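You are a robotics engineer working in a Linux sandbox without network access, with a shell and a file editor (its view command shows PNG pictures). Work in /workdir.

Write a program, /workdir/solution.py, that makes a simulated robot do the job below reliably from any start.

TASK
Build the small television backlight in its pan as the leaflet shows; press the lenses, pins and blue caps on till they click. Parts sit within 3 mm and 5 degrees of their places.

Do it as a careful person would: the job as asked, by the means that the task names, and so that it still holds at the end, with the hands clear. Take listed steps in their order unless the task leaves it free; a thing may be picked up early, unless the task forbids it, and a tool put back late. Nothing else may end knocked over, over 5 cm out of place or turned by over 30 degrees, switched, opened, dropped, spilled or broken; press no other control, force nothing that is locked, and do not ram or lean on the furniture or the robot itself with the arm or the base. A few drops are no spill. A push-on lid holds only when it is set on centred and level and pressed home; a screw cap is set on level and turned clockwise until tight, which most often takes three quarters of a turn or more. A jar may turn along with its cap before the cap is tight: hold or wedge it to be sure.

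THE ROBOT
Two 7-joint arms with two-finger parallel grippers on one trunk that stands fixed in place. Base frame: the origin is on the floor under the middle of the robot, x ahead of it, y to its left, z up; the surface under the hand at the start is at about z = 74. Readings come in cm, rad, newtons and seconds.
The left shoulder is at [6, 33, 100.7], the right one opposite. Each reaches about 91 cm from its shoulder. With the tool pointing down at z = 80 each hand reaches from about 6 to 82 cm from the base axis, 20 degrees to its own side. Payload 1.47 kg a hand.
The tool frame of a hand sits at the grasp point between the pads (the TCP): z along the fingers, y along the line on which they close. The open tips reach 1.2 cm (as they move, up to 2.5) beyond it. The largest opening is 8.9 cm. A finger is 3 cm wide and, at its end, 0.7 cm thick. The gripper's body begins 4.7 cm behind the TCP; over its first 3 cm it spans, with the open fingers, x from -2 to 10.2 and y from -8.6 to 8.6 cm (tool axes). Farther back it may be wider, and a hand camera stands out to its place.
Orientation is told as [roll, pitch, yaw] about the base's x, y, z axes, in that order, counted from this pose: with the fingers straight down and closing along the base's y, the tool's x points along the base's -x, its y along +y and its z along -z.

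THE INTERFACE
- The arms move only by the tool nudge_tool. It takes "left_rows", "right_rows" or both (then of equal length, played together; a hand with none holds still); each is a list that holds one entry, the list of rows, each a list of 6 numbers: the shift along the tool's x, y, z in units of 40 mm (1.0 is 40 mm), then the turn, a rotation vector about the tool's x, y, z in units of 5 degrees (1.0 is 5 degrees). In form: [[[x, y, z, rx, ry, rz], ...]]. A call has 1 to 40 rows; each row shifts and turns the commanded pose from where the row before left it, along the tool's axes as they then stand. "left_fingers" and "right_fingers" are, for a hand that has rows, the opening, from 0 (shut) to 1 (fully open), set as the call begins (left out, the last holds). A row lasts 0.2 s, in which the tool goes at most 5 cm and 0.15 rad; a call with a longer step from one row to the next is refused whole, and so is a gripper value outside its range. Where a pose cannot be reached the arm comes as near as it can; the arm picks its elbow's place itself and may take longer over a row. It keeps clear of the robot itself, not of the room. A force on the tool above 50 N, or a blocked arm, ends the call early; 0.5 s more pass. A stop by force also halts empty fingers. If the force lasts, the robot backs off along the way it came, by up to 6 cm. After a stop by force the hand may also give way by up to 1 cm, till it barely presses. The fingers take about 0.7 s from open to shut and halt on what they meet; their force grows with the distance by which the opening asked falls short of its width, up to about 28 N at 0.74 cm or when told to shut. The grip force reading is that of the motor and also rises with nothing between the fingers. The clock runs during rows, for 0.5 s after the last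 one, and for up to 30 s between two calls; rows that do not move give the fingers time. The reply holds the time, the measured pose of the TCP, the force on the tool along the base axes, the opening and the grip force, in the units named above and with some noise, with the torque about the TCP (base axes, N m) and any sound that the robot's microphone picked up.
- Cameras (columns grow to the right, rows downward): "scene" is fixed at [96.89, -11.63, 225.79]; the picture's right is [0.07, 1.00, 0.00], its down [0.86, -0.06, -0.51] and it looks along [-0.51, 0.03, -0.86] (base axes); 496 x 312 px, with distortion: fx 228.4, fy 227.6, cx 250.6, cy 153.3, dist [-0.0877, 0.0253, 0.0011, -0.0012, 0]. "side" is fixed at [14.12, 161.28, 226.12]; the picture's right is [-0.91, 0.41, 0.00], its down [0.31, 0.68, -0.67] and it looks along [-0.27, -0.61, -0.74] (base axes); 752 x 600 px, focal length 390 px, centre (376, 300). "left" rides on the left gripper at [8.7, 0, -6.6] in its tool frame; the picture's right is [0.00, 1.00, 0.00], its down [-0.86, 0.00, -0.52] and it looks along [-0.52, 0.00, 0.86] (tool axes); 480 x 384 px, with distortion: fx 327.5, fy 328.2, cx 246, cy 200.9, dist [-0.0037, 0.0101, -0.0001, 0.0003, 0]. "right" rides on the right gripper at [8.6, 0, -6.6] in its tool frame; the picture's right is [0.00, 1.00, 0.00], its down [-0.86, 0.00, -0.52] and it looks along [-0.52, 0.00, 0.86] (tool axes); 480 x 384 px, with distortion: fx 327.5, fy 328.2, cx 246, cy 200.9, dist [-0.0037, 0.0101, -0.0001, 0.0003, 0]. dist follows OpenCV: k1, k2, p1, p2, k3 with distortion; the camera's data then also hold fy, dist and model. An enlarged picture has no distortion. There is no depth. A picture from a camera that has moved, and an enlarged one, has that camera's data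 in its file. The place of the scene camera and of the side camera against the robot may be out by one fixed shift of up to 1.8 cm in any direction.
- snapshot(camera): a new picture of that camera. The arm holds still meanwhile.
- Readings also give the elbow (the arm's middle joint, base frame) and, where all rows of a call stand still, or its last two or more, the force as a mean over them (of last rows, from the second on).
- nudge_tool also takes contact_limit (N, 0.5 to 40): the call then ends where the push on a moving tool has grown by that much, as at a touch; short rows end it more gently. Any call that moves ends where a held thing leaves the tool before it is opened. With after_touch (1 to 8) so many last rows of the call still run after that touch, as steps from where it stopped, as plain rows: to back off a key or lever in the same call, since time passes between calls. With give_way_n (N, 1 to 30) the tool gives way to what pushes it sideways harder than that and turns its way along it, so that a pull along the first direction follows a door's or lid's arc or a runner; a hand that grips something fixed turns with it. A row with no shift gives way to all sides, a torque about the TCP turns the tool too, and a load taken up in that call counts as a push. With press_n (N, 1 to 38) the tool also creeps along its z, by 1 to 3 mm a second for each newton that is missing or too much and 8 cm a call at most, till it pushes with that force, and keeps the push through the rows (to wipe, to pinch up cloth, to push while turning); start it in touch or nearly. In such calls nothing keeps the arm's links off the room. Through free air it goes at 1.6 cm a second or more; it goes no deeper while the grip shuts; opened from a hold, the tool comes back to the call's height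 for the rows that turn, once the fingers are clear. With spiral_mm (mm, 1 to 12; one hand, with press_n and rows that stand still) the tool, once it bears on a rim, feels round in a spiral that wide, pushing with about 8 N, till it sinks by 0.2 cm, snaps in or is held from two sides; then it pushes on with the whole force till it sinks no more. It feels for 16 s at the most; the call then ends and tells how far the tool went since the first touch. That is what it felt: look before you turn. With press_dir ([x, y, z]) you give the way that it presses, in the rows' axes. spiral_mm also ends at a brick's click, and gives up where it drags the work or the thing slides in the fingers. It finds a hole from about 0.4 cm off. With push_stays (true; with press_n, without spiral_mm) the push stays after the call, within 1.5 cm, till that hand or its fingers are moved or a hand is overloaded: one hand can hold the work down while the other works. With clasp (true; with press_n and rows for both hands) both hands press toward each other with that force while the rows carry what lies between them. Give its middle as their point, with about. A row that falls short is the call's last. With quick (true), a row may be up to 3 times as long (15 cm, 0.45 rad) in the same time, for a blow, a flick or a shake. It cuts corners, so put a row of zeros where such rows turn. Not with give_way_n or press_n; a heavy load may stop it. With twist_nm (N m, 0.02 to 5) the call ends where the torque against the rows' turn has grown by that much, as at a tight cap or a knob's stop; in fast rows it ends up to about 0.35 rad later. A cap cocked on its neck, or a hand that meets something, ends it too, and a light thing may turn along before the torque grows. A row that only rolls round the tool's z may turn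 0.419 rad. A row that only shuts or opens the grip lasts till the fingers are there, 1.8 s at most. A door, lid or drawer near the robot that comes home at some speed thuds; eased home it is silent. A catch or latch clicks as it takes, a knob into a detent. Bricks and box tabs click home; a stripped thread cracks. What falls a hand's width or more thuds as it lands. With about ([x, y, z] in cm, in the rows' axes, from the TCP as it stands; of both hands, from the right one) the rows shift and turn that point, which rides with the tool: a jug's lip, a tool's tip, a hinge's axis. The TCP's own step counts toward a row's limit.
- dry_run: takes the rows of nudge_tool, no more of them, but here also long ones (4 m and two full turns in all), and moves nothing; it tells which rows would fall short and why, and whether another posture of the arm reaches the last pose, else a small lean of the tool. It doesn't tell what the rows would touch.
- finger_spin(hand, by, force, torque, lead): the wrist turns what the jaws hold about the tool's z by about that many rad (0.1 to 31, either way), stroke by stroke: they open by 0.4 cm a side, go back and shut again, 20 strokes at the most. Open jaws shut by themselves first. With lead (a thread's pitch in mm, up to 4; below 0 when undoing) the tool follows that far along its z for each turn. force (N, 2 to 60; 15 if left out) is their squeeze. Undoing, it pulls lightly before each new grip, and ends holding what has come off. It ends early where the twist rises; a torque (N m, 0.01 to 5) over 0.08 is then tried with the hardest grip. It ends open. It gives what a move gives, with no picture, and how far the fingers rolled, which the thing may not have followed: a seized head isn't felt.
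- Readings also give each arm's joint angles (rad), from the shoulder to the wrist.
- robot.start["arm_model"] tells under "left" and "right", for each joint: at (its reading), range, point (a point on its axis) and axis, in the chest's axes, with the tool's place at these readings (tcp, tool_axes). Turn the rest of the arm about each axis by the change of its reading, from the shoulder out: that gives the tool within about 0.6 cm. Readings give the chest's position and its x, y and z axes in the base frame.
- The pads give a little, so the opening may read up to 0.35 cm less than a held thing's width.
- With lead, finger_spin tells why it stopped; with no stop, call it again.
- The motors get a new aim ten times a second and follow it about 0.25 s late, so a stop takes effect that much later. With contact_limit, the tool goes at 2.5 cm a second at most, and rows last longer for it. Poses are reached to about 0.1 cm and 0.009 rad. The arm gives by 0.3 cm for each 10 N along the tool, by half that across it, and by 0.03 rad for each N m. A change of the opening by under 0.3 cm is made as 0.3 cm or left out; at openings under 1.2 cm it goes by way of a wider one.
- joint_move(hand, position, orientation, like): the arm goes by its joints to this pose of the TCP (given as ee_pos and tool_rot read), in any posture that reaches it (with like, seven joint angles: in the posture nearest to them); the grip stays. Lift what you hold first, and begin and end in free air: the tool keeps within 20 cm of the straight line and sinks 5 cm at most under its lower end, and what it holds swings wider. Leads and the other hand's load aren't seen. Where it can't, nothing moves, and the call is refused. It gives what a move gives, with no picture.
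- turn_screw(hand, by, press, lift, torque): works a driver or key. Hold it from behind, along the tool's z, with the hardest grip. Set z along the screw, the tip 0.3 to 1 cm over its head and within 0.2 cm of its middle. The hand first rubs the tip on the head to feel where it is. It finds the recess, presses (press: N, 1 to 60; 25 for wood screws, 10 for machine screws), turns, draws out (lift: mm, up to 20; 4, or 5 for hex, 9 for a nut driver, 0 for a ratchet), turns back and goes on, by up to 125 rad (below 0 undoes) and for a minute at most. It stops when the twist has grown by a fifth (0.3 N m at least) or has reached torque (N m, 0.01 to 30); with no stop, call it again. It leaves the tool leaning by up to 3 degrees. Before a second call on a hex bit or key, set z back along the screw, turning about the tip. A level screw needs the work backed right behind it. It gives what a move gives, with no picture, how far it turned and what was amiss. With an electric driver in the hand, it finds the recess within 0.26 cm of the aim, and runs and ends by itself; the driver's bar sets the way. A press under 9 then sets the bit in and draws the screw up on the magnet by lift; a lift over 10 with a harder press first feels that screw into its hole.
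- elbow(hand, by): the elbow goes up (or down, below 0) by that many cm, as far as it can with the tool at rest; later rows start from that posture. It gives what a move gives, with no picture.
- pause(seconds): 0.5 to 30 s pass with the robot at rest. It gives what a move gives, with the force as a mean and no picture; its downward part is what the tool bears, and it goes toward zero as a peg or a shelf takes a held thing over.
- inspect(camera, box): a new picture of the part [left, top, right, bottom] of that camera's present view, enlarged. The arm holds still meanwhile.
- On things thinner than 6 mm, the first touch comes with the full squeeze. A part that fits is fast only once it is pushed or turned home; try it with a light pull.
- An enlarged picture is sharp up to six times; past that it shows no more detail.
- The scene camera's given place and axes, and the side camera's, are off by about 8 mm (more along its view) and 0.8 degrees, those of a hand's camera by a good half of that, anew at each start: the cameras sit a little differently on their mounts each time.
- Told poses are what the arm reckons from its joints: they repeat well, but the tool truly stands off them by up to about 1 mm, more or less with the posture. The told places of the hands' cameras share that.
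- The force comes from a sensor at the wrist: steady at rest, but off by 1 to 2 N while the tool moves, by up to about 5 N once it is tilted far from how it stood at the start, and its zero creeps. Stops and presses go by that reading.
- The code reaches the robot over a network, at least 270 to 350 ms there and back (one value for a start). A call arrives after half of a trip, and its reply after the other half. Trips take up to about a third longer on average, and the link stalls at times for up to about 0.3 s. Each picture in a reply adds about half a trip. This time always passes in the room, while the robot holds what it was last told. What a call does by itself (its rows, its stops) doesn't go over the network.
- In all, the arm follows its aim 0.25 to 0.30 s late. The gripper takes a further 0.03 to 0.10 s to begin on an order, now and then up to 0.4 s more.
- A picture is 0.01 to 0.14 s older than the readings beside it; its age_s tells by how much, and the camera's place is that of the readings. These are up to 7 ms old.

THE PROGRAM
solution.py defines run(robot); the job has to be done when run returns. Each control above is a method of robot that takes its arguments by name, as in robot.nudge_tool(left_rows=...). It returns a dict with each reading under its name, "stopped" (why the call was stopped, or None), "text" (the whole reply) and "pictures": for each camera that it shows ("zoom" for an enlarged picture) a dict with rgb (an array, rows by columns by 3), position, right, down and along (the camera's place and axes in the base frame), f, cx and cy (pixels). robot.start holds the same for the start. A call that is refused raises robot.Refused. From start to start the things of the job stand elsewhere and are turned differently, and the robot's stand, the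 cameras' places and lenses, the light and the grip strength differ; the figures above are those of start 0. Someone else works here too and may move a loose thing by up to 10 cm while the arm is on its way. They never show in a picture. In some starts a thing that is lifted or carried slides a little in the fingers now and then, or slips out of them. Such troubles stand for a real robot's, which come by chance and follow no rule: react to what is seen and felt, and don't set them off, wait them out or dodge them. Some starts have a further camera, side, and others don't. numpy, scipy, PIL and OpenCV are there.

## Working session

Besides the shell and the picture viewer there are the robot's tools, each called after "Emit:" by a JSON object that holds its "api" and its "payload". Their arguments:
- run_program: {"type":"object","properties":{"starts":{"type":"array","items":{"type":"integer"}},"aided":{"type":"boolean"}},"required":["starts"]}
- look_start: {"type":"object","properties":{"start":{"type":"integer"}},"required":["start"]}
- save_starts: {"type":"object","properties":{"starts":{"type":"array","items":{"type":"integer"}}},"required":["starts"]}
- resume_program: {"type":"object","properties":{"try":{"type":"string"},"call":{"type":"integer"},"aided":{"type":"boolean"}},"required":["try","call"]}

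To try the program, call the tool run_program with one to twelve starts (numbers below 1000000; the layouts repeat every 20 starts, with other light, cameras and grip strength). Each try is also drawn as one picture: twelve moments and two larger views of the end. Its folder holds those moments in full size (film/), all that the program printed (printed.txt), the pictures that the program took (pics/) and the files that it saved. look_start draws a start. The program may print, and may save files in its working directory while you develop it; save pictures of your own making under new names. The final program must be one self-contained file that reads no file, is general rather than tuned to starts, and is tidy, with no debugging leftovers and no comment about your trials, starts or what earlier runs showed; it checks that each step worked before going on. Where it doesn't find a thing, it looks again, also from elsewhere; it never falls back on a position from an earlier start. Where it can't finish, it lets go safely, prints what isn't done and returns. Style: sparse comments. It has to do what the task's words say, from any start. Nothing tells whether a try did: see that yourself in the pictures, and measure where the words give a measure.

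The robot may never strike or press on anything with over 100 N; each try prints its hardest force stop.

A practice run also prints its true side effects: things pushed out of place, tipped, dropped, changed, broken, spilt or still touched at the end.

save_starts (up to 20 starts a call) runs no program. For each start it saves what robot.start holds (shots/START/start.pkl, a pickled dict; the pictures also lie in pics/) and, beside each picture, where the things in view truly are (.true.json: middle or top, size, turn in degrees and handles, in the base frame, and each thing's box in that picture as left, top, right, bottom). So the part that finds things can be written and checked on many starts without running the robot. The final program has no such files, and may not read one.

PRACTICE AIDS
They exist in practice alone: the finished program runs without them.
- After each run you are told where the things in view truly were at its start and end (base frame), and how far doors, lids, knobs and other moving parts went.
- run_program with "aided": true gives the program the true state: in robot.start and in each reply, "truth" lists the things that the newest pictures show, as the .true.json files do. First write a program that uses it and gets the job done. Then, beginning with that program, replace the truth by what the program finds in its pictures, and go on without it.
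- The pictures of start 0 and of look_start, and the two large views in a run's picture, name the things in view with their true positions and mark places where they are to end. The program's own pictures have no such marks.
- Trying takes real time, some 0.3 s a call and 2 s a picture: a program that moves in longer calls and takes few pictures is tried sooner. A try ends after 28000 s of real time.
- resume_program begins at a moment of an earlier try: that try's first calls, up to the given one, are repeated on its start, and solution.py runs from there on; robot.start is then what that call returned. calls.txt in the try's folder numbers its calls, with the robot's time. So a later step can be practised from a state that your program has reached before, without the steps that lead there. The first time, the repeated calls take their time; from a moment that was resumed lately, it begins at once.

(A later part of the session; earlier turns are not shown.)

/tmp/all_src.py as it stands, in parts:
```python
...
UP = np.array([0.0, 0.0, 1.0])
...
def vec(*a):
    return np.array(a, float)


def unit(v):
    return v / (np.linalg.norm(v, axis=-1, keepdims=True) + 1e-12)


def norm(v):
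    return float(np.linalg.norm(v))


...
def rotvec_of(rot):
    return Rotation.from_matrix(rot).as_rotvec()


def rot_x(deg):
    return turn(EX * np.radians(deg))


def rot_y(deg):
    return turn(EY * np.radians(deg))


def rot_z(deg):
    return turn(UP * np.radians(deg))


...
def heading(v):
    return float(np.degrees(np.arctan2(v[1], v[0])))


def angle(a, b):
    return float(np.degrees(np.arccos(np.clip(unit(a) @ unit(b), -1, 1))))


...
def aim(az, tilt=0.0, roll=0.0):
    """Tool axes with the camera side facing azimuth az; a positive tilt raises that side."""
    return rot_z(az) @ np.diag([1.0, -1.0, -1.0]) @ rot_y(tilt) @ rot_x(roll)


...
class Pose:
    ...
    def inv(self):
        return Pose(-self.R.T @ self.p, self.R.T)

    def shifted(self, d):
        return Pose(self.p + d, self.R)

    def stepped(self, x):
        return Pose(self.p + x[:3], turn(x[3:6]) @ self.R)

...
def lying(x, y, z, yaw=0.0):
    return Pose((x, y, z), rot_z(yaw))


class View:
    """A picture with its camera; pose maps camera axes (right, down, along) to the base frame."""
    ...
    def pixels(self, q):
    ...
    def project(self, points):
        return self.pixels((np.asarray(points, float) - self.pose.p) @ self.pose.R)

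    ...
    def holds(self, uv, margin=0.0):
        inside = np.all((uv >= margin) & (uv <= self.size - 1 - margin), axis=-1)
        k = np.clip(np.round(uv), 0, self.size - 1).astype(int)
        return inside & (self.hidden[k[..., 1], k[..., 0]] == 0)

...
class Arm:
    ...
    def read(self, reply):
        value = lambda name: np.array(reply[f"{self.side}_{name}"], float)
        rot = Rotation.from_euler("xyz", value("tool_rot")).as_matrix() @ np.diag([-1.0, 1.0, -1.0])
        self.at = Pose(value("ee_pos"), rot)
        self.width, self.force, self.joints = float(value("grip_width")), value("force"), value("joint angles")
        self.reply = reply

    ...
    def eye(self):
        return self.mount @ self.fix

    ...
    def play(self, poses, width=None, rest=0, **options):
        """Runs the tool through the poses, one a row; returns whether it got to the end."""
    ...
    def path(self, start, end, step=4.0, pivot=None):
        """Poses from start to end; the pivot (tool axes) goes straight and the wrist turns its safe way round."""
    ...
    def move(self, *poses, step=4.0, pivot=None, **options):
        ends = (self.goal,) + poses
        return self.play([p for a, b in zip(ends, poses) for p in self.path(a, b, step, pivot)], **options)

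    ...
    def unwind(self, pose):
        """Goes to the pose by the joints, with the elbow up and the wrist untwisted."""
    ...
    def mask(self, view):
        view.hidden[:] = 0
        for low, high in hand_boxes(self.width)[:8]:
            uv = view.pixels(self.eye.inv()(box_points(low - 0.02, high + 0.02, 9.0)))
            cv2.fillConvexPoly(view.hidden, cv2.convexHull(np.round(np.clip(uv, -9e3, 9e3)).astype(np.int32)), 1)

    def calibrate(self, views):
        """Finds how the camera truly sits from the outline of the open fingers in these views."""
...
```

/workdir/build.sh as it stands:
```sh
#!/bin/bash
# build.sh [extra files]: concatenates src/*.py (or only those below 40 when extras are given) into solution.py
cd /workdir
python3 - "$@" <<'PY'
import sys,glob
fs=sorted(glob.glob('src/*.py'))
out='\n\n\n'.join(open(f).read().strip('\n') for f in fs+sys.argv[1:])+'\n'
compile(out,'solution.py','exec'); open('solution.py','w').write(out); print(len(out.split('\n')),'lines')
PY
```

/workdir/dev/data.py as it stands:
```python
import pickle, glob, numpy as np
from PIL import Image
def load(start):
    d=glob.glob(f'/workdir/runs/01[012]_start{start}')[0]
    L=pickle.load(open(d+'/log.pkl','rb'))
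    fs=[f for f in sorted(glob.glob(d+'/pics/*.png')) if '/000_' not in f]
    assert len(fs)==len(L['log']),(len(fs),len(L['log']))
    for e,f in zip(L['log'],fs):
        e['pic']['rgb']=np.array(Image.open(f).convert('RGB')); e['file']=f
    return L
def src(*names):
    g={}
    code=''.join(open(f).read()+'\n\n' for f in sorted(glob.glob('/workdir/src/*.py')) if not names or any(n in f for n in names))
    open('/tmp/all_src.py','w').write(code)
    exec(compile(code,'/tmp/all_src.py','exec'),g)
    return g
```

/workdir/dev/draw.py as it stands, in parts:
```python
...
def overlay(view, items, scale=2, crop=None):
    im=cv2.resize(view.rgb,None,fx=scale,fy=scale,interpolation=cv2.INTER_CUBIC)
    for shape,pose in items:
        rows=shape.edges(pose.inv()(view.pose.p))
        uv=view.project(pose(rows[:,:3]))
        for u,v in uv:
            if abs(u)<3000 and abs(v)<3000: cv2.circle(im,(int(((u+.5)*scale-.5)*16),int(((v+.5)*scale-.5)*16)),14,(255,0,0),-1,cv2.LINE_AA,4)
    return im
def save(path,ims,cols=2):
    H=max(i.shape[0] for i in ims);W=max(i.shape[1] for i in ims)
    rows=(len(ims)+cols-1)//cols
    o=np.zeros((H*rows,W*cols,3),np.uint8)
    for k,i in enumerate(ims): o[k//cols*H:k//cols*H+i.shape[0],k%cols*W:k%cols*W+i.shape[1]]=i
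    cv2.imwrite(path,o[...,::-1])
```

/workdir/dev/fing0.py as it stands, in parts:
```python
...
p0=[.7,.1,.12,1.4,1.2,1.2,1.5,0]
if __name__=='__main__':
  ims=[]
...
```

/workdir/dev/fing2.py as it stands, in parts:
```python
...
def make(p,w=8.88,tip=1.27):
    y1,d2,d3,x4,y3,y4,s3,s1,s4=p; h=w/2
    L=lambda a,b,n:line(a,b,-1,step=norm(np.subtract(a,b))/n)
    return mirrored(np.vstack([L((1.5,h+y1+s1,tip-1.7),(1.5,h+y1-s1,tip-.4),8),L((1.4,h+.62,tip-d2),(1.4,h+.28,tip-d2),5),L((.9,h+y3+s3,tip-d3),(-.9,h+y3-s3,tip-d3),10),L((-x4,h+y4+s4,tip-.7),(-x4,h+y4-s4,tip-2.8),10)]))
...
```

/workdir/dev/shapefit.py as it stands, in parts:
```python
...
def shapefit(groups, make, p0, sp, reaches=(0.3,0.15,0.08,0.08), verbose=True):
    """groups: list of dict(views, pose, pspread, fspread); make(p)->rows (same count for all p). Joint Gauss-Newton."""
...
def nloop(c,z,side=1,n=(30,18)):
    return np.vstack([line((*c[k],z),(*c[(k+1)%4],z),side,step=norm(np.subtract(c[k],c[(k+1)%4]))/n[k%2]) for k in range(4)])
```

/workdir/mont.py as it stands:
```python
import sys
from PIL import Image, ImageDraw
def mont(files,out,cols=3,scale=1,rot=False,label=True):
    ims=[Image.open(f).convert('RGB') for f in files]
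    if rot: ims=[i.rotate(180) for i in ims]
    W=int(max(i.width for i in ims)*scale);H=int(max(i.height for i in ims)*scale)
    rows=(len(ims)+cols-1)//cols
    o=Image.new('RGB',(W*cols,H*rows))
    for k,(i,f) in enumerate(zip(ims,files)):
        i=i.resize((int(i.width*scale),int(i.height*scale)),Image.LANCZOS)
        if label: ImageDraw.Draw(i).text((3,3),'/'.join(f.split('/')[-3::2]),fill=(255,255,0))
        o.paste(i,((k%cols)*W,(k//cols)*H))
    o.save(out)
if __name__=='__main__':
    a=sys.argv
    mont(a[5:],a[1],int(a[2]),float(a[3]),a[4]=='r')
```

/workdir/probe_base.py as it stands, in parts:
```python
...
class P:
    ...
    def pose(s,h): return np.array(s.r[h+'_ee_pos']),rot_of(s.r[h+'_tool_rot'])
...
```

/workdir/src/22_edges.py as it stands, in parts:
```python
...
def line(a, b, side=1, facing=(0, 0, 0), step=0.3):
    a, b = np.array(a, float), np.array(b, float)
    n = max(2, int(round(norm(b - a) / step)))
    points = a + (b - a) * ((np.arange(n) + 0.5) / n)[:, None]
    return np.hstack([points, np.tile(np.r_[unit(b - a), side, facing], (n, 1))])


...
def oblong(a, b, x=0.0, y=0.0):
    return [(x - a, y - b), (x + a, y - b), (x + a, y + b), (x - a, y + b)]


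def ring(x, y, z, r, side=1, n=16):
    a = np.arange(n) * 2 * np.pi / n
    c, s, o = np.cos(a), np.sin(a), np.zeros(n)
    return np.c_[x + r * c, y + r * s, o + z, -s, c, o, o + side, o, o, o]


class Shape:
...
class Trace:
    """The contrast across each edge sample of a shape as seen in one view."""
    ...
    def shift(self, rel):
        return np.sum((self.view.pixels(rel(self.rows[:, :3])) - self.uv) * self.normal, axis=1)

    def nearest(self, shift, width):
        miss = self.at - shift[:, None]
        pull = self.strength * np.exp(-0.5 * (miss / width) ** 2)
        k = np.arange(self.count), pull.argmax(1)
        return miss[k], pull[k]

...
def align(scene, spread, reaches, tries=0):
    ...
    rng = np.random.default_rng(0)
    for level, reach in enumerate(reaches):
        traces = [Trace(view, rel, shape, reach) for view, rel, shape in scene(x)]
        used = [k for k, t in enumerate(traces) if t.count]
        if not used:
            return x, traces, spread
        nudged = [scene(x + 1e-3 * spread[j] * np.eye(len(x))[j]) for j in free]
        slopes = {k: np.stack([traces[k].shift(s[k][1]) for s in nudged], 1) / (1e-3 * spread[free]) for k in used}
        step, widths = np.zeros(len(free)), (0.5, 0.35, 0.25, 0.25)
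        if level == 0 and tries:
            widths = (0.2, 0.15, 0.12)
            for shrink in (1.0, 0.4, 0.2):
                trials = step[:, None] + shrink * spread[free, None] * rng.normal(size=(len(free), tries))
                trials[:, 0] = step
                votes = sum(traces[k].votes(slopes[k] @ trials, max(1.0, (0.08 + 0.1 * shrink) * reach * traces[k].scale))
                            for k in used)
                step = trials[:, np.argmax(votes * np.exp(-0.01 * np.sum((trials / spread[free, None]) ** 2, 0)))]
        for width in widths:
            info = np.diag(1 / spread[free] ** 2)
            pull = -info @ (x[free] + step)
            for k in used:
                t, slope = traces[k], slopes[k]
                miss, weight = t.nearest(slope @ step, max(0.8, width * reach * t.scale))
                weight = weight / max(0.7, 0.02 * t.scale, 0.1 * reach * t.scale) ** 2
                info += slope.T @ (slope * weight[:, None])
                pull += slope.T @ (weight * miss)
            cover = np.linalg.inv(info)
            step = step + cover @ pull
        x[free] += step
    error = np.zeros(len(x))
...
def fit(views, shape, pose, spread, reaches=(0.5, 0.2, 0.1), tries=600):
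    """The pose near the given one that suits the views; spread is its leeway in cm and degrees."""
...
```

Emit:
{"api": "run_program", "payload": {"starts": [14], "aided": true}}

```text
start 14: the program ran to its end; ended at 181 s after 87 calls; force stops 0; side effects: none; picture: runs/013_start14/film.png
truly, at the start (base frame, cm): small backlight pan middle [69.1, -17.8, 76.3], turned -92.0 degrees; short light strip middle [55.4, -38.8, 74.6], turned -85.0 degrees; short light strip middle [51.6, -34.9, 74.8], turned 66.0 degrees; short light strip middle [51.3, -51.8, 75.1], turned 52.0 degrees; small white reflector middle [80.5, 11.0, 74.9], turned 90.0 degrees; small diffuser middle [74.6, -44.5, 76.1], turned -90.0 degrees; black panel frame middle [56.5, -46.8, 74.4], turned -76.0 degrees; round lens middle [57.4, 18.9, 75.8], turned -88.0 degrees; round lens middle [57.6, 14.9, 75.8], turned -88.0 degrees; round lens middle [57.7, 10.9, 75.8], turned -88.0 degrees; round lens middle [62.4, 19.1, 75.8], turned -88.0 degrees; round lens middle [62.5, 15.1, 75.8], turned -88.0 degrees; round lens middle [62.7, 11.1, 75.8], turned -88.0 degrees; support pin middle [50.3, 19.3, 74.5], turned -42.0 degrees; support pin middle [53.4, 8.3, 74.5], turned 176.0 degrees; blue push cap middle [53.1, -1.4, 74.6], turned 3.0 degrees
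truly, at the end (base frame, cm): small backlight pan middle [69.1, -17.8, 76.3], turned -92.0 degrees; short light strip middle [55.4, -38.8, 74.6], turned -85.0 degrees; short light strip middle [51.6, -34.9, 74.8], turned 66.0 degrees; short light strip middle [51.3, -51.8, 75.1], turned 52.0 degrees; small white reflector middle [80.5, 11.0, 74.9], turned 90.0 degrees; small diffuser middle [74.6, -44.5, 76.1], turned -90.0 degrees; black panel frame middle [56.5, -46.8, 74.4], turned -76.0 degrees; round lens middle [57.4, 18.9, 75.8], turned -88.0 degrees; round lens middle [57.6, 14.9, 75.8], turned -88.0 degrees; round lens middle [57.7, 10.9, 75.8], turned -88.0 degrees; round lens middle [62.4, 19.1, 75.8], turned -88.0 degrees; round lens middle [62.5, 15.1, 75.8], turned -88.0 degrees; round lens middle [62.7, 11.1, 75.8], turned -88.0 degrees; support pin middle [50.3, 19.3, 74.5], turned -42.0 degrees; support pin middle [53.4, 8.3, 74.5], turned 176.0 degrees; blue push cap middle [71.7, 15.7, 74.6], turned -113.0 degrees
left [-0.227 -0.504 -0.028  2.602  0.155  0.625 -0.361] [45.99 41.99 99.02] es: [1.45, -0.487, -0.855, 2.075, -0.365, 1.412, -2.424]
right_elbow: [8.69, -44.11, 128.19]
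chest position: [-0.0, 0.01, 100.68]
chest axes: [[1.0, 0.0, 0.0001], [0.0, 1.0, 0.0], [-0.0001, 0.0, 1.0]]
right [-0.244 -0.504 -0.017  2.602  0.175  0.625 -0.379] [ 46.   -42.06  99.05] t angles: [-0.244, -0.504, -0.017, 2.602, 0.175, 0.625, -0.379]
right_elbow: [-3.3, -30.79, 128.91]
chest position: [0.01, 0.01, 100.68]
chest axes: [[1.0, 0.0, 0.0], [0.0, 1.0, 0.0], [0.0, 0.0, 1.0]]
True [ 0.224 -0.047 -0.28 ] [ 0.002 -0.003 -0.005]
True [ 0.281 -0.025  0.117] [ 0.002 -0.004  0.007]
skip cap 0 35
skip cap -70 -12
skip cap 60 -12
[-0.026  0.037  0.07  -0.026  0.047 -0.01   0.024 -0.013  0.03   0.034 -0.053  0.03 ] [0.158 0.271 0.597 0.201]
[-0.004  0.07   0.024 -0.014 -0.03   0.064 -0.004  0.04  -0.006 -0.004 -0.    -0.026] [0.213 0.34  0.505 0.213]
[-0.042  0.047  0.057  0.048  0.007 -0.003  0.048 -0.013  0.007 -0.062 -0.033 -0.003] [0.255 0.194 0.275 0.275]
[-0.11  -0.013  0.064  0.04   0.057  0.064  0.02  -0.013 -0.066  0.04  -0.033  0.024] [0.202 0.202 0.35  0.202]
[ 0.014 -0.018  0.152  0.034  0.022 -0.038 -0.076  0.002 -0.038  0.024  0.032  0.032] [0.197 0.266 0.528 0.525]
[ 0.009 -0.091  0.145  0.019  0.059 -0.005 -0.021 -0.011 -0.005 -0.011 -0.011 -0.005] [0.233 0.124 0.124 0.124]
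```

```bash
cd /workdir
ls runs/013_start14/pics/*zoom.png | wc -l; python3 mont.py out/m.png 4 1 n $(ls runs/013_start14/pics/*zoom.png | head -16)
```

```text
25
```

View /workdir/out/m.png

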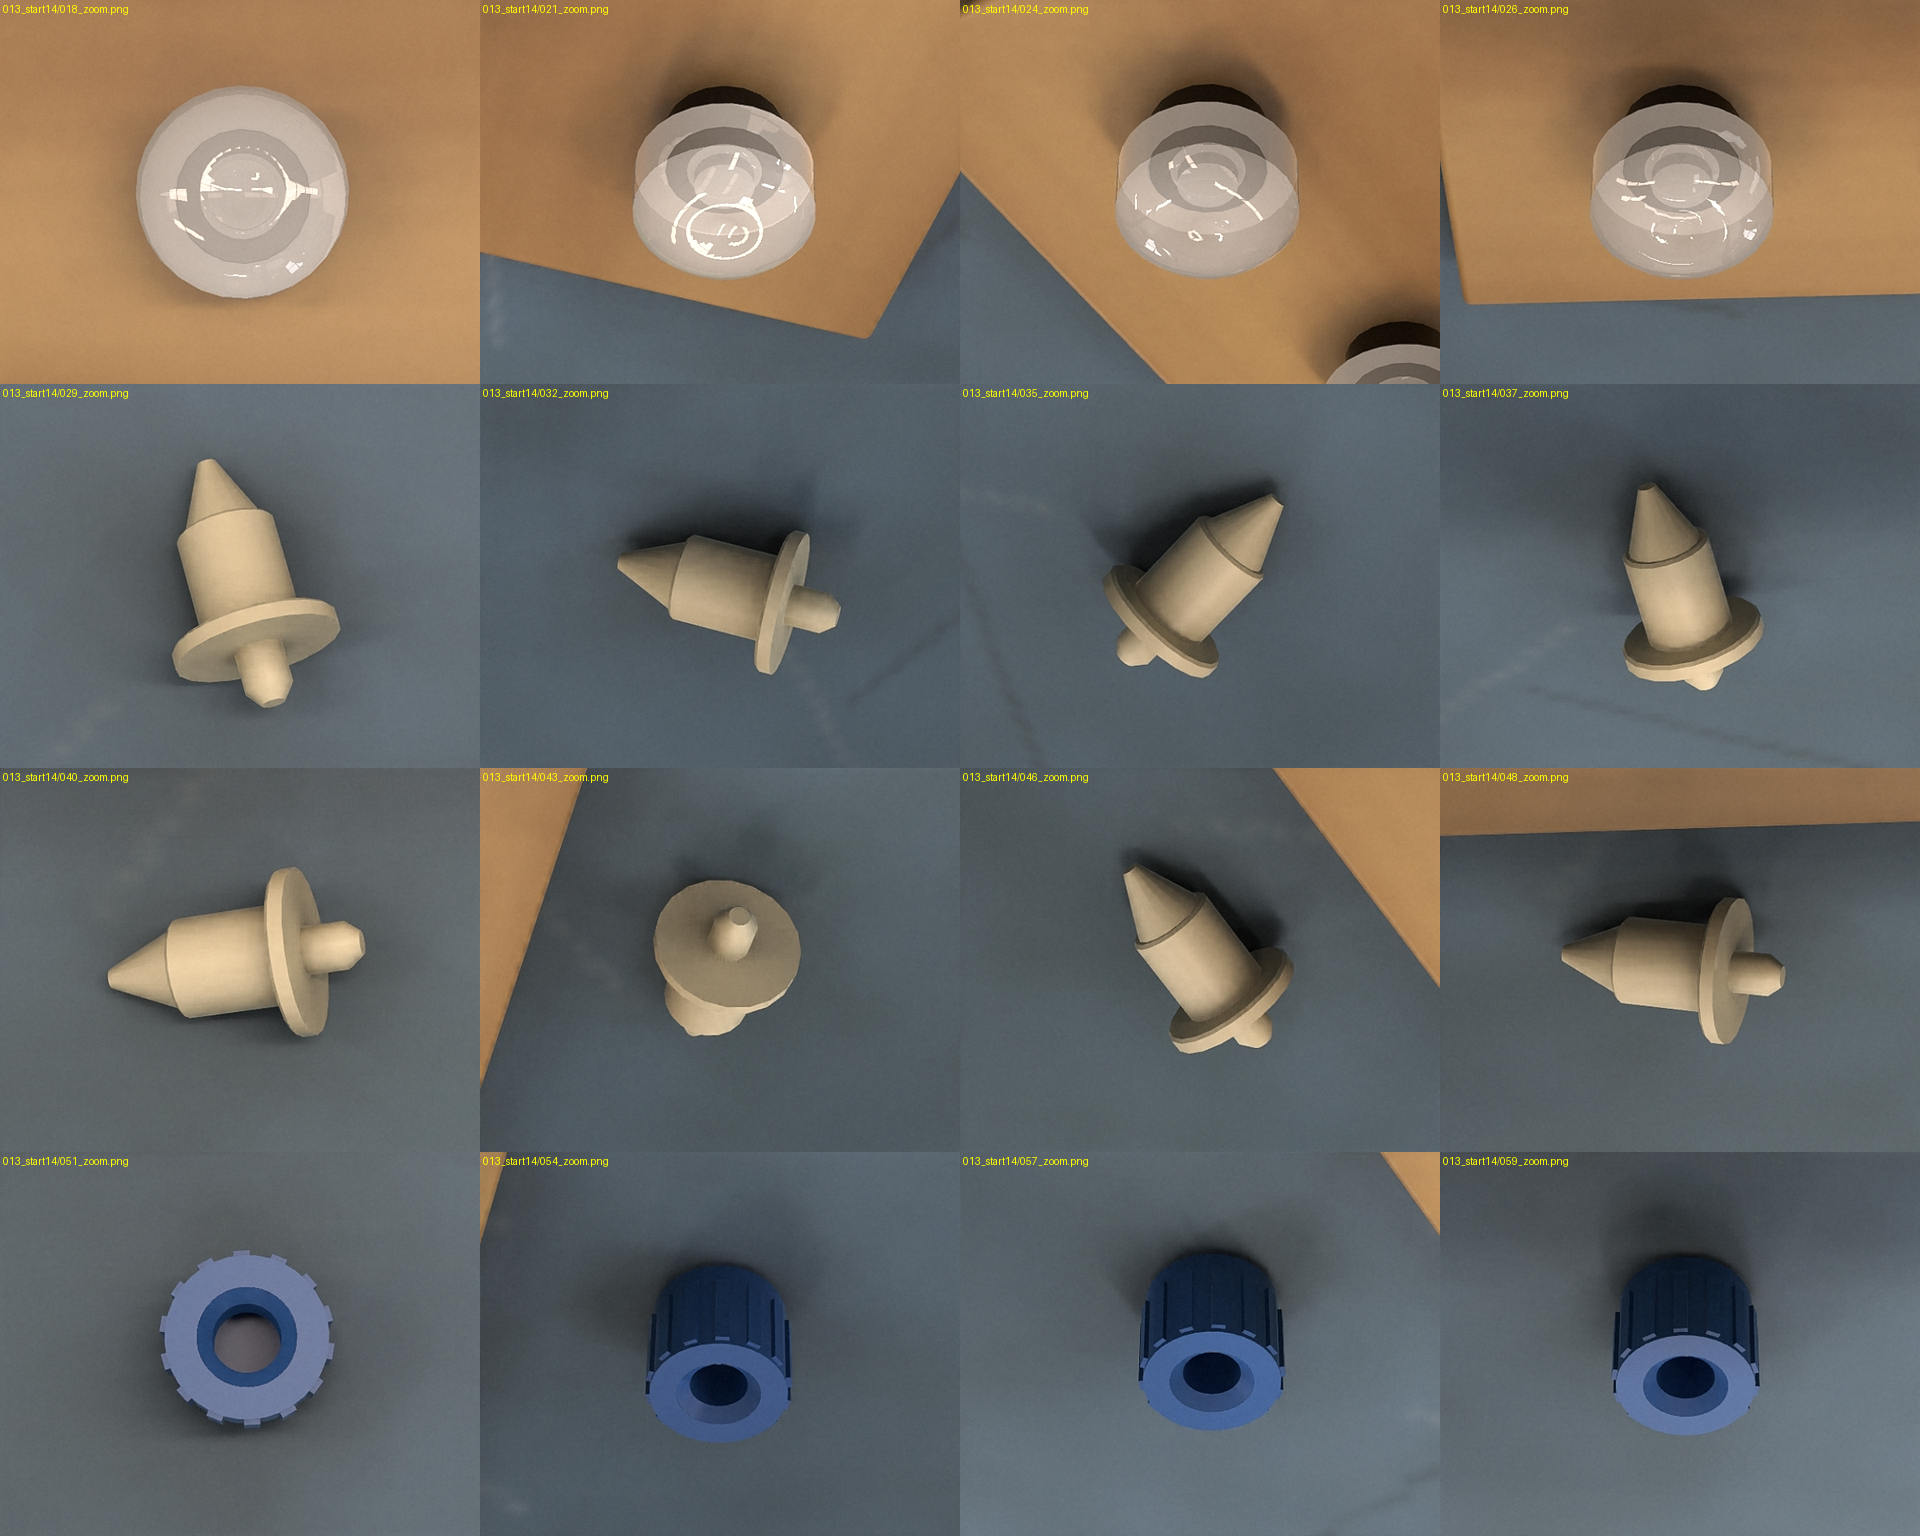

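```bash
cd /workdir && python3 mont.py out/m.png 5 0.8 n $(ls runs/013_start14/pics/*zoom.png | tail -9)
```

```text
(no output)
```

View /workdir/out/m.png

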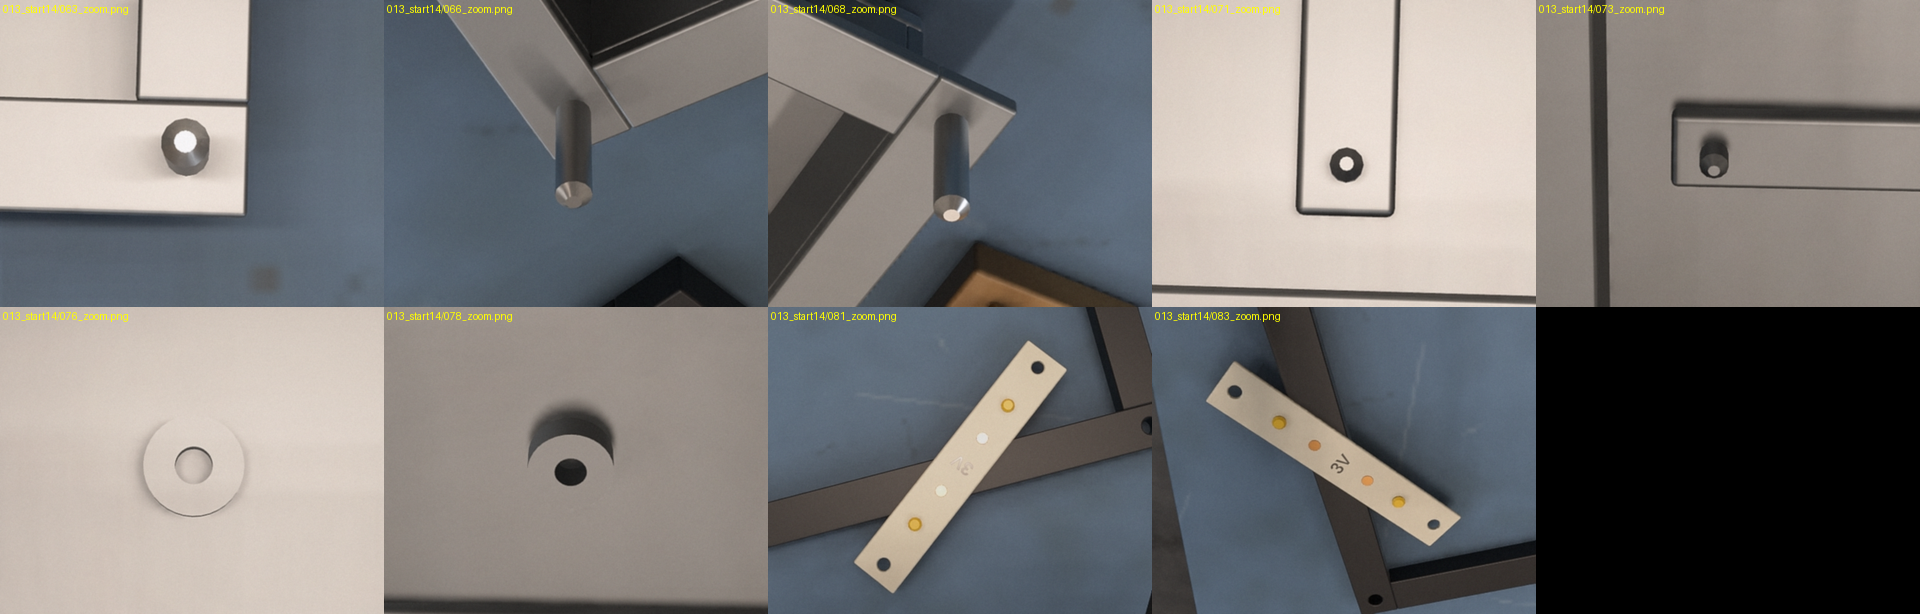

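```bash
cd /workdir && cat >> src/22_edges.py <<'EOF'


class Revolved:
    """A round part; its profile lists (radius, height) from the bottom up."""

    def __init__(self, profile, *marks, side=0):
        self.r, self.z = np.array(profile, float).T
        self.side = side
        self.rows = np.vstack([ring(0, 0, z, r, 0, max(10, int(56 * r))) for r, z in profile] + list(marks))

    def inside(self, points):
        z = points[..., 2]
        limit = np.interp(z, self.z + 1e-4 * np.arange(len(self.z)), self.r) - 0.012
        return (np.hypot(points[..., 0], points[..., 1]) < limit) & (z > self.z[0] + 0.01) & (z < self.z[-1] - 0.01)

    def edges(self, eye):
        rows = [self.rows[np.sum((eye - self.rows[:, :3]) * self.rows[:, 7:], axis=1) >= 0]]
        for r0, r1, z0, z1 in zip(self.r, self.r[1:], self.z, self.z[1:]):
            if z1 - z0 < 0.14:
                continue
            c = (r0 + (r1 - r0) / (z1 - z0) * (eye[2] - z0)) / (np.hypot(eye[0], eye[1]) + 1e-6)
            for a in np.arctan2(eye[1], eye[0]) + np.arccos(c) * vec(-1, 1) if abs(c) < 1 else ():
                out = vec(np.cos(a), np.sin(a), 0)
                rows.append(line(r0 * out + z0 * UP, r1 * out + z1 * UP, 0, step=0.1))
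        rows = np.vstack(rows)
        ahead = rows[:, None, :3] + unit(eye - rows[:, :3])[:, None] * np.arange(0.03, 2.2, 0.06)[:, None]
        return rows[~self.inside(ahead).any(1)]
EOF
cat > dev/close.py <<'EOF'
from shapefit import *
def loadrun(d):
    L=pickle.load(open(d+'/log.pkl','rb'))
    fs=[f for f in sorted(glob.glob(d+'/pics/*.png')) if '/000_' not in f]
    for e,f in zip(L['log'],fs):
        e['pic']['rgb']=np.array(Image.open(f).convert('RGB')); e['view']=View(e['pic'],Pose(*L['fix'][e['h']]))
    return L
def profit(sets, make, p0, sp, reaches=(.12,.08,.05,.04,.04)):
    "sets: list of (view,pose); each view has its own lateral shift; shape by Nelder-like GN"
    p=np.array(p0,float); n=len(p); sp=np.array(sp,float)
    for reach in reaches:
        H=np.diag(1/sp**2); b=-H@(p-p0)
        for k,(v,P,spread) in enumerate(sets):
            P=fit([v],make(p),P,spread,(reach,),0); sets[k]=(v,P,spread)
            rel=v.pose.inv()@P; t=Trace(v,rel,make(p),reach); m,w=t.nearest(np.zeros(t.count),max(.8,.5*reach*t.scale)); w=w/(.01*t.scale)**2
            J=[]
            for j in range(n):
                rows=make(p+2e-3*np.eye(n)[j]).edges(rel.inv().p); uv=v.pixels(rel(rows[:,:3]))
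                i=np.argmin(np.linalg.norm(rows[None,:,:6]-t.rows[:,None,:6],axis=2),1); d=np.sum((uv[i]-t.uv)*t.normal,1)/2e-3
                J.append(np.where(np.linalg.norm(rows[i,:3]-t.rows[:,:3],axis=1)<.02,d,0))
            J=np.array(J).T; K=np.array([t.shift(v.pose.inv()@P.stepped(1e-4*np.eye(6)[j]))/1e-4 for j in range(6)]).T
            Ki=np.linalg.inv(K.T@(K*w[:,None])+np.diag(1/np.maximum(np.r_[spread[:3],np.radians(spread[3:])],1e-5)**2)); B=K.T@(J*w[:,None])
            H+=J.T@(J*w[:,None])-B.T@Ki@B; b+=J.T@(w*m)-B.T@Ki@(K.T@(w*m))
        p+=np.linalg.solve(H,b)
    print(p,[round(float(s[1].score),2) for s in sets])
    return p
if __name__=='__main__':
    L=loadrun('runs/013_start14'); ims=[]
    def group(tag): E=[e for e in L['log'] if e['tag']==tag]; return [e['view'] for e in E],E[0]['c']
    pin=lambda p:Revolved([(p[0],-p[1]),(p[2],p[3]-p[1]),(p[2],0),(p[4],0),(p[4],p[5]),(p[6],p[5]),(p[6],p[7]),(p[8],p[7]),(p[9],p[10])])
    p0=[.1,.5,.2,.12,.7,.15,.42,1.0,.37,.08,1.7]; sets=[]
    for tag in('pin','pin2'):
        V,c=group(tag); best=None
        for az in range(0,360,30):
            R=rot_z(az)@rot_y(106); P=fit(V,pin(p0),Pose(c-R@vec(0,0,.6),R),(.1,.1,.1,4,4,10),(.4,.2,.1))
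            if best is None or P.score>best.score: best=P
        print(tag,best.p,best(vec(0,0,.6)),c,angle(best.axis,UP),heading(best.axis),best.score)
        sets+=[(v,best,(.03,.03,.03,.2,.2,.2)) for v in V]
    p=profit(sets,pin,p0,[.1]*11); ims+=[overlay(v,[(pin(p),P)],1) for v,P,_ in sets[:4]]
    cap=lambda p:Revolved([(p[0],0),(p[0],p[1])],np.c_[ring(0,0,0,p[2],0,20)[:,:9],-np.ones(20)],np.c_[ring(0,0,p[4],p[3],0,14)[:,:9],-np.ones(14)])
    V,c=group('capdown'); p0=[.63,1.2,.38,.27,.13]; P=fit(V,cap(p0),Pose(c+.6*UP,rot_x(180)),(.1,.1,.1,0,0,0),(.3,.1)); print(P.p,c,P.score)
    sets=[(v,P,(.03,.03,.03,.2,.2,.2)) for v in V]; p=profit(sets,cap,p0,[.1]*5); ims+=[overlay(v,[(cap(p),P)],1) for v,P,_ in sets[:4]]
    lens=lambda p:Revolved([(p[0],0),(p[0],p[1]),(p[2],p[3])])
    V,c=group('lens'); p0=[.9,.55,.7,.76]; P=fit(V,lens(p0),Pose(c-.4*UP),(.1,.1,.1,0,0,0),(.3,.1)); print(P.p,c,P.score)
    sets=[(v,P,(.03,.03,.03,.2,.2,.2)) for v in V]; p=profit(sets,lens,p0,[.1,.1,.01,.1]); ims+=[overlay(v,[(lens(p),P)],1) for v,P,_ in sets[:4]]
    save('out/m.png',ims,4)
EOF
time python3 dev/close.py
```

```text
pin [49.73  19.134 74.795] [50.27  19.287 74.582] [50.3 19.3 74.5] 110.84843681684201 15.79015653347078 0.5734241482907928
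pin2 [53.456  7.719 74.702] [53.387  8.295 74.545] [53.4  8.3 74.5] 105.1538128817505 96.78344211731971 0.5548993002889657
[0.091 0.478 0.195 0.124 0.696 0.14  0.42  1.058 0.397 0.07  1.711] [0.68, 0.65, 0.7, 0.74, 0.84, 0.81, 0.75, 0.8]
[53.086 -1.46  75.235] [53.1 -1.4 74.6] 0.5807110820237106
[0.647 1.184 0.394 0.27  0.13 ] [0.82, 0.71, 0.78, 0.81]
[57.389 18.867 75.517] [57.4 18.9 75.8] 0.5411947959438183
[0.876 0.607 0.721 0.788] [0.64, 0.78, 0.72, 0.75]
real	0m3.648s
user	0m3.513s
sys	0m0.180s
```

View /workdir/out/m.png

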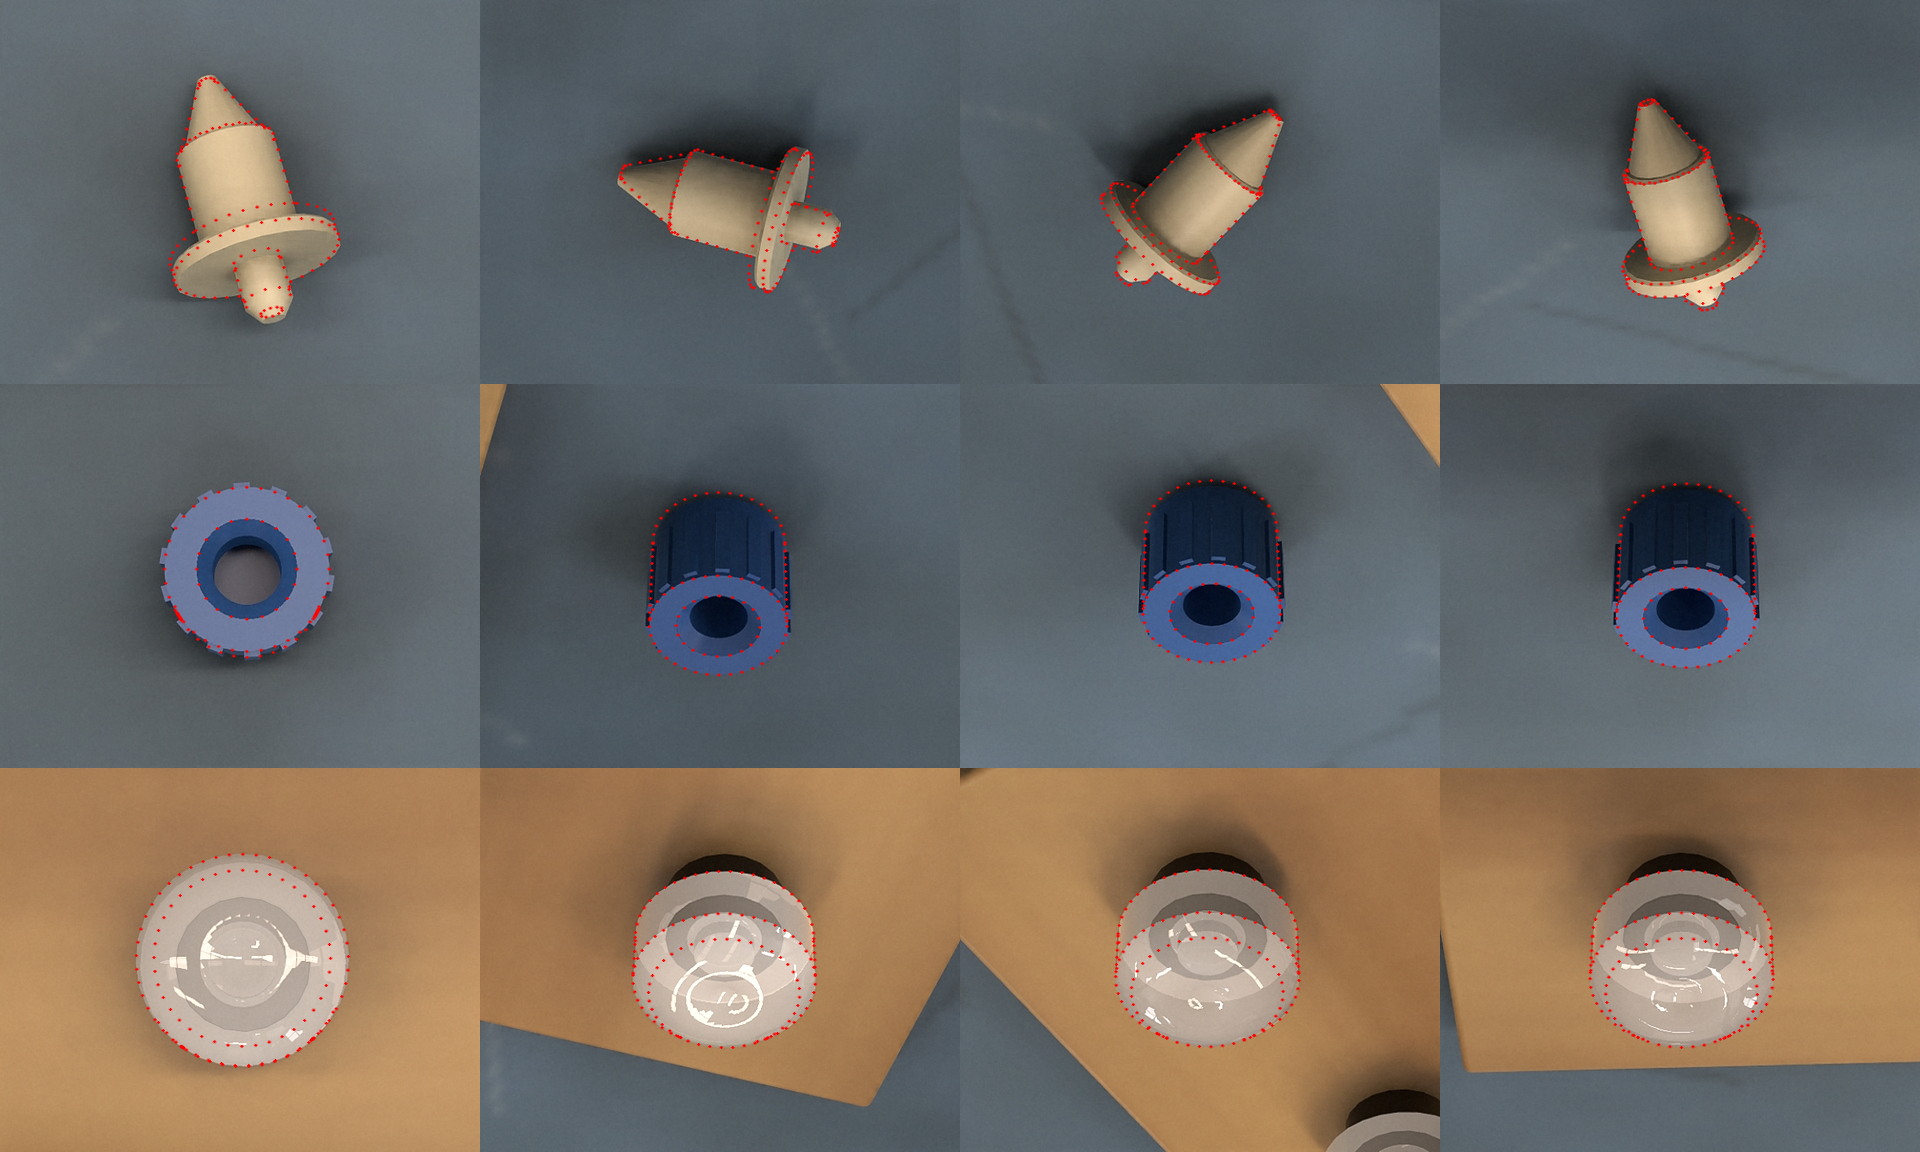

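```bash
cd /workdir && python3 - <<'EOF'
s=open('src/22_edges.py').read()
a=s.index("        step, widths = np.zeros(len(free))"); b=s.index("        for width in widths:")
s=s[:a]+'''        step, widths = np.zeros(len(free)), (0.5, 0.35, 0.25, 0.25)
        prior = 1 / spread[free] ** 2
        if tries and level < max(1, len(reaches) - 1):
            moves = np.vstack([slopes[k] / (0.6 * reach * traces[k].scale) for k in used])
            scatter = np.linalg.cholesky(np.linalg.inv(moves.T @ moves * len(free) / len(moves) + np.diag(prior)))
            best = step[:, None]
            for shrink in (1.0, 0.5, 0.25):
                trials = np.hstack([best, np.repeat(best, tries // best.shape[1], 1)])
                trials[:, best.shape[1]:] += shrink * scatter @ rng.normal(size=trials[:, best.shape[1]:].shape)
                votes = sum(traces[k].votes(slopes[k] @ trials, max(1.0, (0.07 + 0.1 * shrink) * reach * traces[k].scale))
                            for k in used)
                best = trials[:, np.argsort(-votes * np.exp(-0.01 * prior @ (x[free, None] + trials) ** 2))[:6]]
            step, widths = best[:, 0], (0.2, 0.15, 0.12)
'''+s[b:]
s=s.replace("info = np.diag(1 / spread[free] ** 2)","info = np.diag(prior)")
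open('src/22_edges.py','w').write(s)
s=open('dev/close.py').read()
s=s.replace("p0=[.1,.5,.2,.12,.7,.15,.42,1.0,.37,.08,1.7]","p0=[.09,.45,.2,.12,.7,.14,.42,1.05,.37,.07,1.73]")
open('dev/close.py','w').write(s)
EOF
python3 dev/close.py
cat >> dev/data.py <<'EOF'
def survey(start,g):
    """calibrated survey views of a dataset start"""
    import os
    L=load(start); out=[]
    Pose,View,Rotation=g['Pose'],g['View'],g['Rotation']
    for h in('left','right'):
        E=[e for e in L['log'] if e['h']==h and e['tag'] in('survey','pan')]
        V=[View(e['pic']) for e in E]
        M=[Pose(e['pos'],Rotation.from_euler('xyz',e['rot']).as_matrix()@np.diag([-1.,1,-1])).inv()@v.told for e,v in zip(E,V)]
        a=g['Arm'].__new__(g['Arm']); a.mount=Pose(np.median([m.p for m in M],0),Rotation.from_matrix([m.R for m in M]).mean().as_matrix()); a.width=8.88; a.fix=Pose()
        c=f'/tmp/fix_{start}_{h}.pkl'
        if os.path.exists(c):
            a.fix=Pose(*pickle.load(open(c,'rb')))
            for v in V: v.pose=v.told@a.fix; a.mask(v)
        else:
            assert a.calibrate(V[:4]),(start,h)
            for v in V: v.pose=v.told@a.fix; a.mask(v)
            pickle.dump((a.fix.p,a.fix.R),open(c,'wb'))
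        for e,v in zip(E,V): v.tag=e['tag']; v.h=h; v.fix=a.fix
        out+=V
    return out,L['truth']
EOF
cat > dev/dims.py <<'EOF'
from shapefit import *
g=globals()
def poly(c,z,side,n):
    return np.vstack([line((*c[k],z),(*c[(k+1)%len(c)],z),side,step=norm(np.subtract(c[k],c[(k+1)%len(c)]))/n[k%len(n)]) for k in range(len(c))])
def frame(p):
    A,B,a,b,z,u,v,r=p
    return np.vstack([nloop(oblong(A,B),z,0),nloop(oblong(a,b),z,0),*[ring(i*u,j*v,z,r,-1,10) for i in(-1,1) for j in(-1,1)]])
def diffuser(p):
    A,B,nu,nv,t,T,z=p
    q=[(-A+nu,-B),(A-nu,-B),(A-nu,-B+nv),(A,-B+nv),(A,-t),(T,-t),(T,t),(A,t),(A,B-nv),(A-nu,B-nv)]
    return poly(q+[(-x,-y) for x,y in q],z,1,(30,3,3,8,4,5,4,8,3,3))
def reflector(p):
    A,B,z,zf,v,r,v2,r2,r3,pitch,us=p
    return np.vstack([nloop(oblong(A,B),z,1),*[ring(i*pitch,j*vv,zf,rr,-1,n) for i in(-1,0,1) for j in(-1,1) for vv,rr,n in((v,r,16),(v2,r2,8))],ring(us,0,zf,r3,-1,8),ring(-us,0,zf,r3,-1,8)])
def strip(p):
    a,b,z,v,r,vl,rl,zl=p
    return np.vstack([nloop(oblong(a,b),z,1,(5,24)),*[ring(0,j*v,z,r,-1,10) for j in(-1,1)],*[ring(0,j*vl,zl,rl,0,10) for j in(-1,1)]])
for name,make,p0,sp,z0 in (('frame',frame,[11.4,7.4,9.8,5.8,.85,10.65,6.65,.35],[.2]*8,74),('diffuser',diffuser,[11.3,7.1,1,1,1.2,13.3,.2],[.2]*7,76),('reflector',reflector,[9.85,5.85,1.75,.08,2.7,1.05,4.45,.4,.35,6.4,3.2],[.2]*11,74),('strip',strip,[.9,5.1,.16,4.5,.27,2.7,.25,.2],[.2]*8,74)):
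    G=[]
    for s in range(20,40):
        V,T=survey(s,g)
        for t in T:
            if name not in t['name'] or t['tilt']>0 or (name=='strip' and t['centre'][2]>74.25): continue
            P=lying(*t['centre'][:2],z0,t['yaw'])
            W=[v for v in V if v.holds(v.project(P.p),30)][:4]
            if not W: continue
            P=fit(W,Shape(make(p0)),P,(.1,.1,0,0,0,.5),(.4,.2))
            G.append(dict(views=W,pose=P,ps=[.1,.1,.02,.001,.001,.01],fs=[.03]*3+[.002]*3,fix=Pose()))
            for v in W: v.told=v.pose
    p,e=shapefit(G,make,p0,sp,(.4,.25,.15,.1,.08),False); print(name,len(G),p,np.mean([x['rms'] for x in G]).round(2))
EOF
time python3 dev/dims.py
```

```text
pin [49.66  19.122 74.806] [50.217 19.279 74.647] [50.3 19.3 74.5] 105.34088917866087 15.793484109288217 0.6086242008754328
pin2 [53.459  7.715 74.712] [53.39   8.289 74.55 ] [53.4  8.3 74.5] 105.64693450294081 96.80171261406586 0.5880792370684182
[0.096 0.481 0.2   0.148 0.697 0.129 0.419 1.069 0.389 0.068 1.721] [0.85, 0.81, 0.41, 0.77, 0.85, 0.83, 0.77, 0.81]
[53.086 -1.46  75.235] [53.1 -1.4 74.6] 0.5804902756695709
[0.647 1.183 0.394 0.27  0.13 ] [0.81, 0.71, 0.78, 0.81]
[57.39  18.867 75.517] [57.4 18.9 75.8] 0.5412317807203301
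[0.876 0.607 0.72  0.788] [0.64, 0.78, 0.72, 0.75]
frame 19 [11.396  7.409  9.81   5.787  0.901 10.592  6.594  0.298] 0.4
diffuser 20 [11.118  7.121  0.824  0.822  1.228 13.317  0.163] 0.15
reflector 20 [9.878 5.885 1.821 0.165 2.697 1.012 4.492 0.353 0.311 6.393 3.198] 0.24
strip 18 [0.896 5.096 0.168 4.494 0.212 2.698 0.243 0.206] 0.22
real	0m22.501s
user	0m26.709s
sys	0m0.832s
```

```bash
cd /workdir
cat > dev/p_ramp.py <<'EOF'
np.set_printoptions(precision=3,suppress=True,linewidth=160)
def run(robot):
    a=Arm(robot,'right'); a.unwind(Pose((46,-42,99),aim(0,25)))
    G=Pose((66,-15,82),aim(0,35)); a.move(G)
    def show(t,G): print(t,G.p-a.at.p,rotvec_of(G.R@a.at.R.T)*57.3,a.joints)
    show('arrive',G)
    a.play([],rest=10); show('rest',G)
    for k in range(1,11):
        H=G.shifted(vec(0,0.025*k,0)); a.play([H]); show('y',H)
    for k in range(1,7):
        H=G.shifted(vec(0,0.25,-0.08*k)); a.play([H]); show('z',H)
    for d in ((0,0,1),(0,0,1),(0,1,0),(0,-1,0),(1,0,0),(0,0,.3),(0,0,3)):
        a.move(G.shifted(vec(*d))); a.move(G); show(d,G)
    for st in (.05,.2):
        a.move(G.shifted(vec(0,0,1))); a.move(G,step=st); show(st,G)
    print([k for k in a.reply if 'left' not in k and 'right' not in k])
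EOF
./build.sh dev/p_ramp.py
```

```text
529 lines
```

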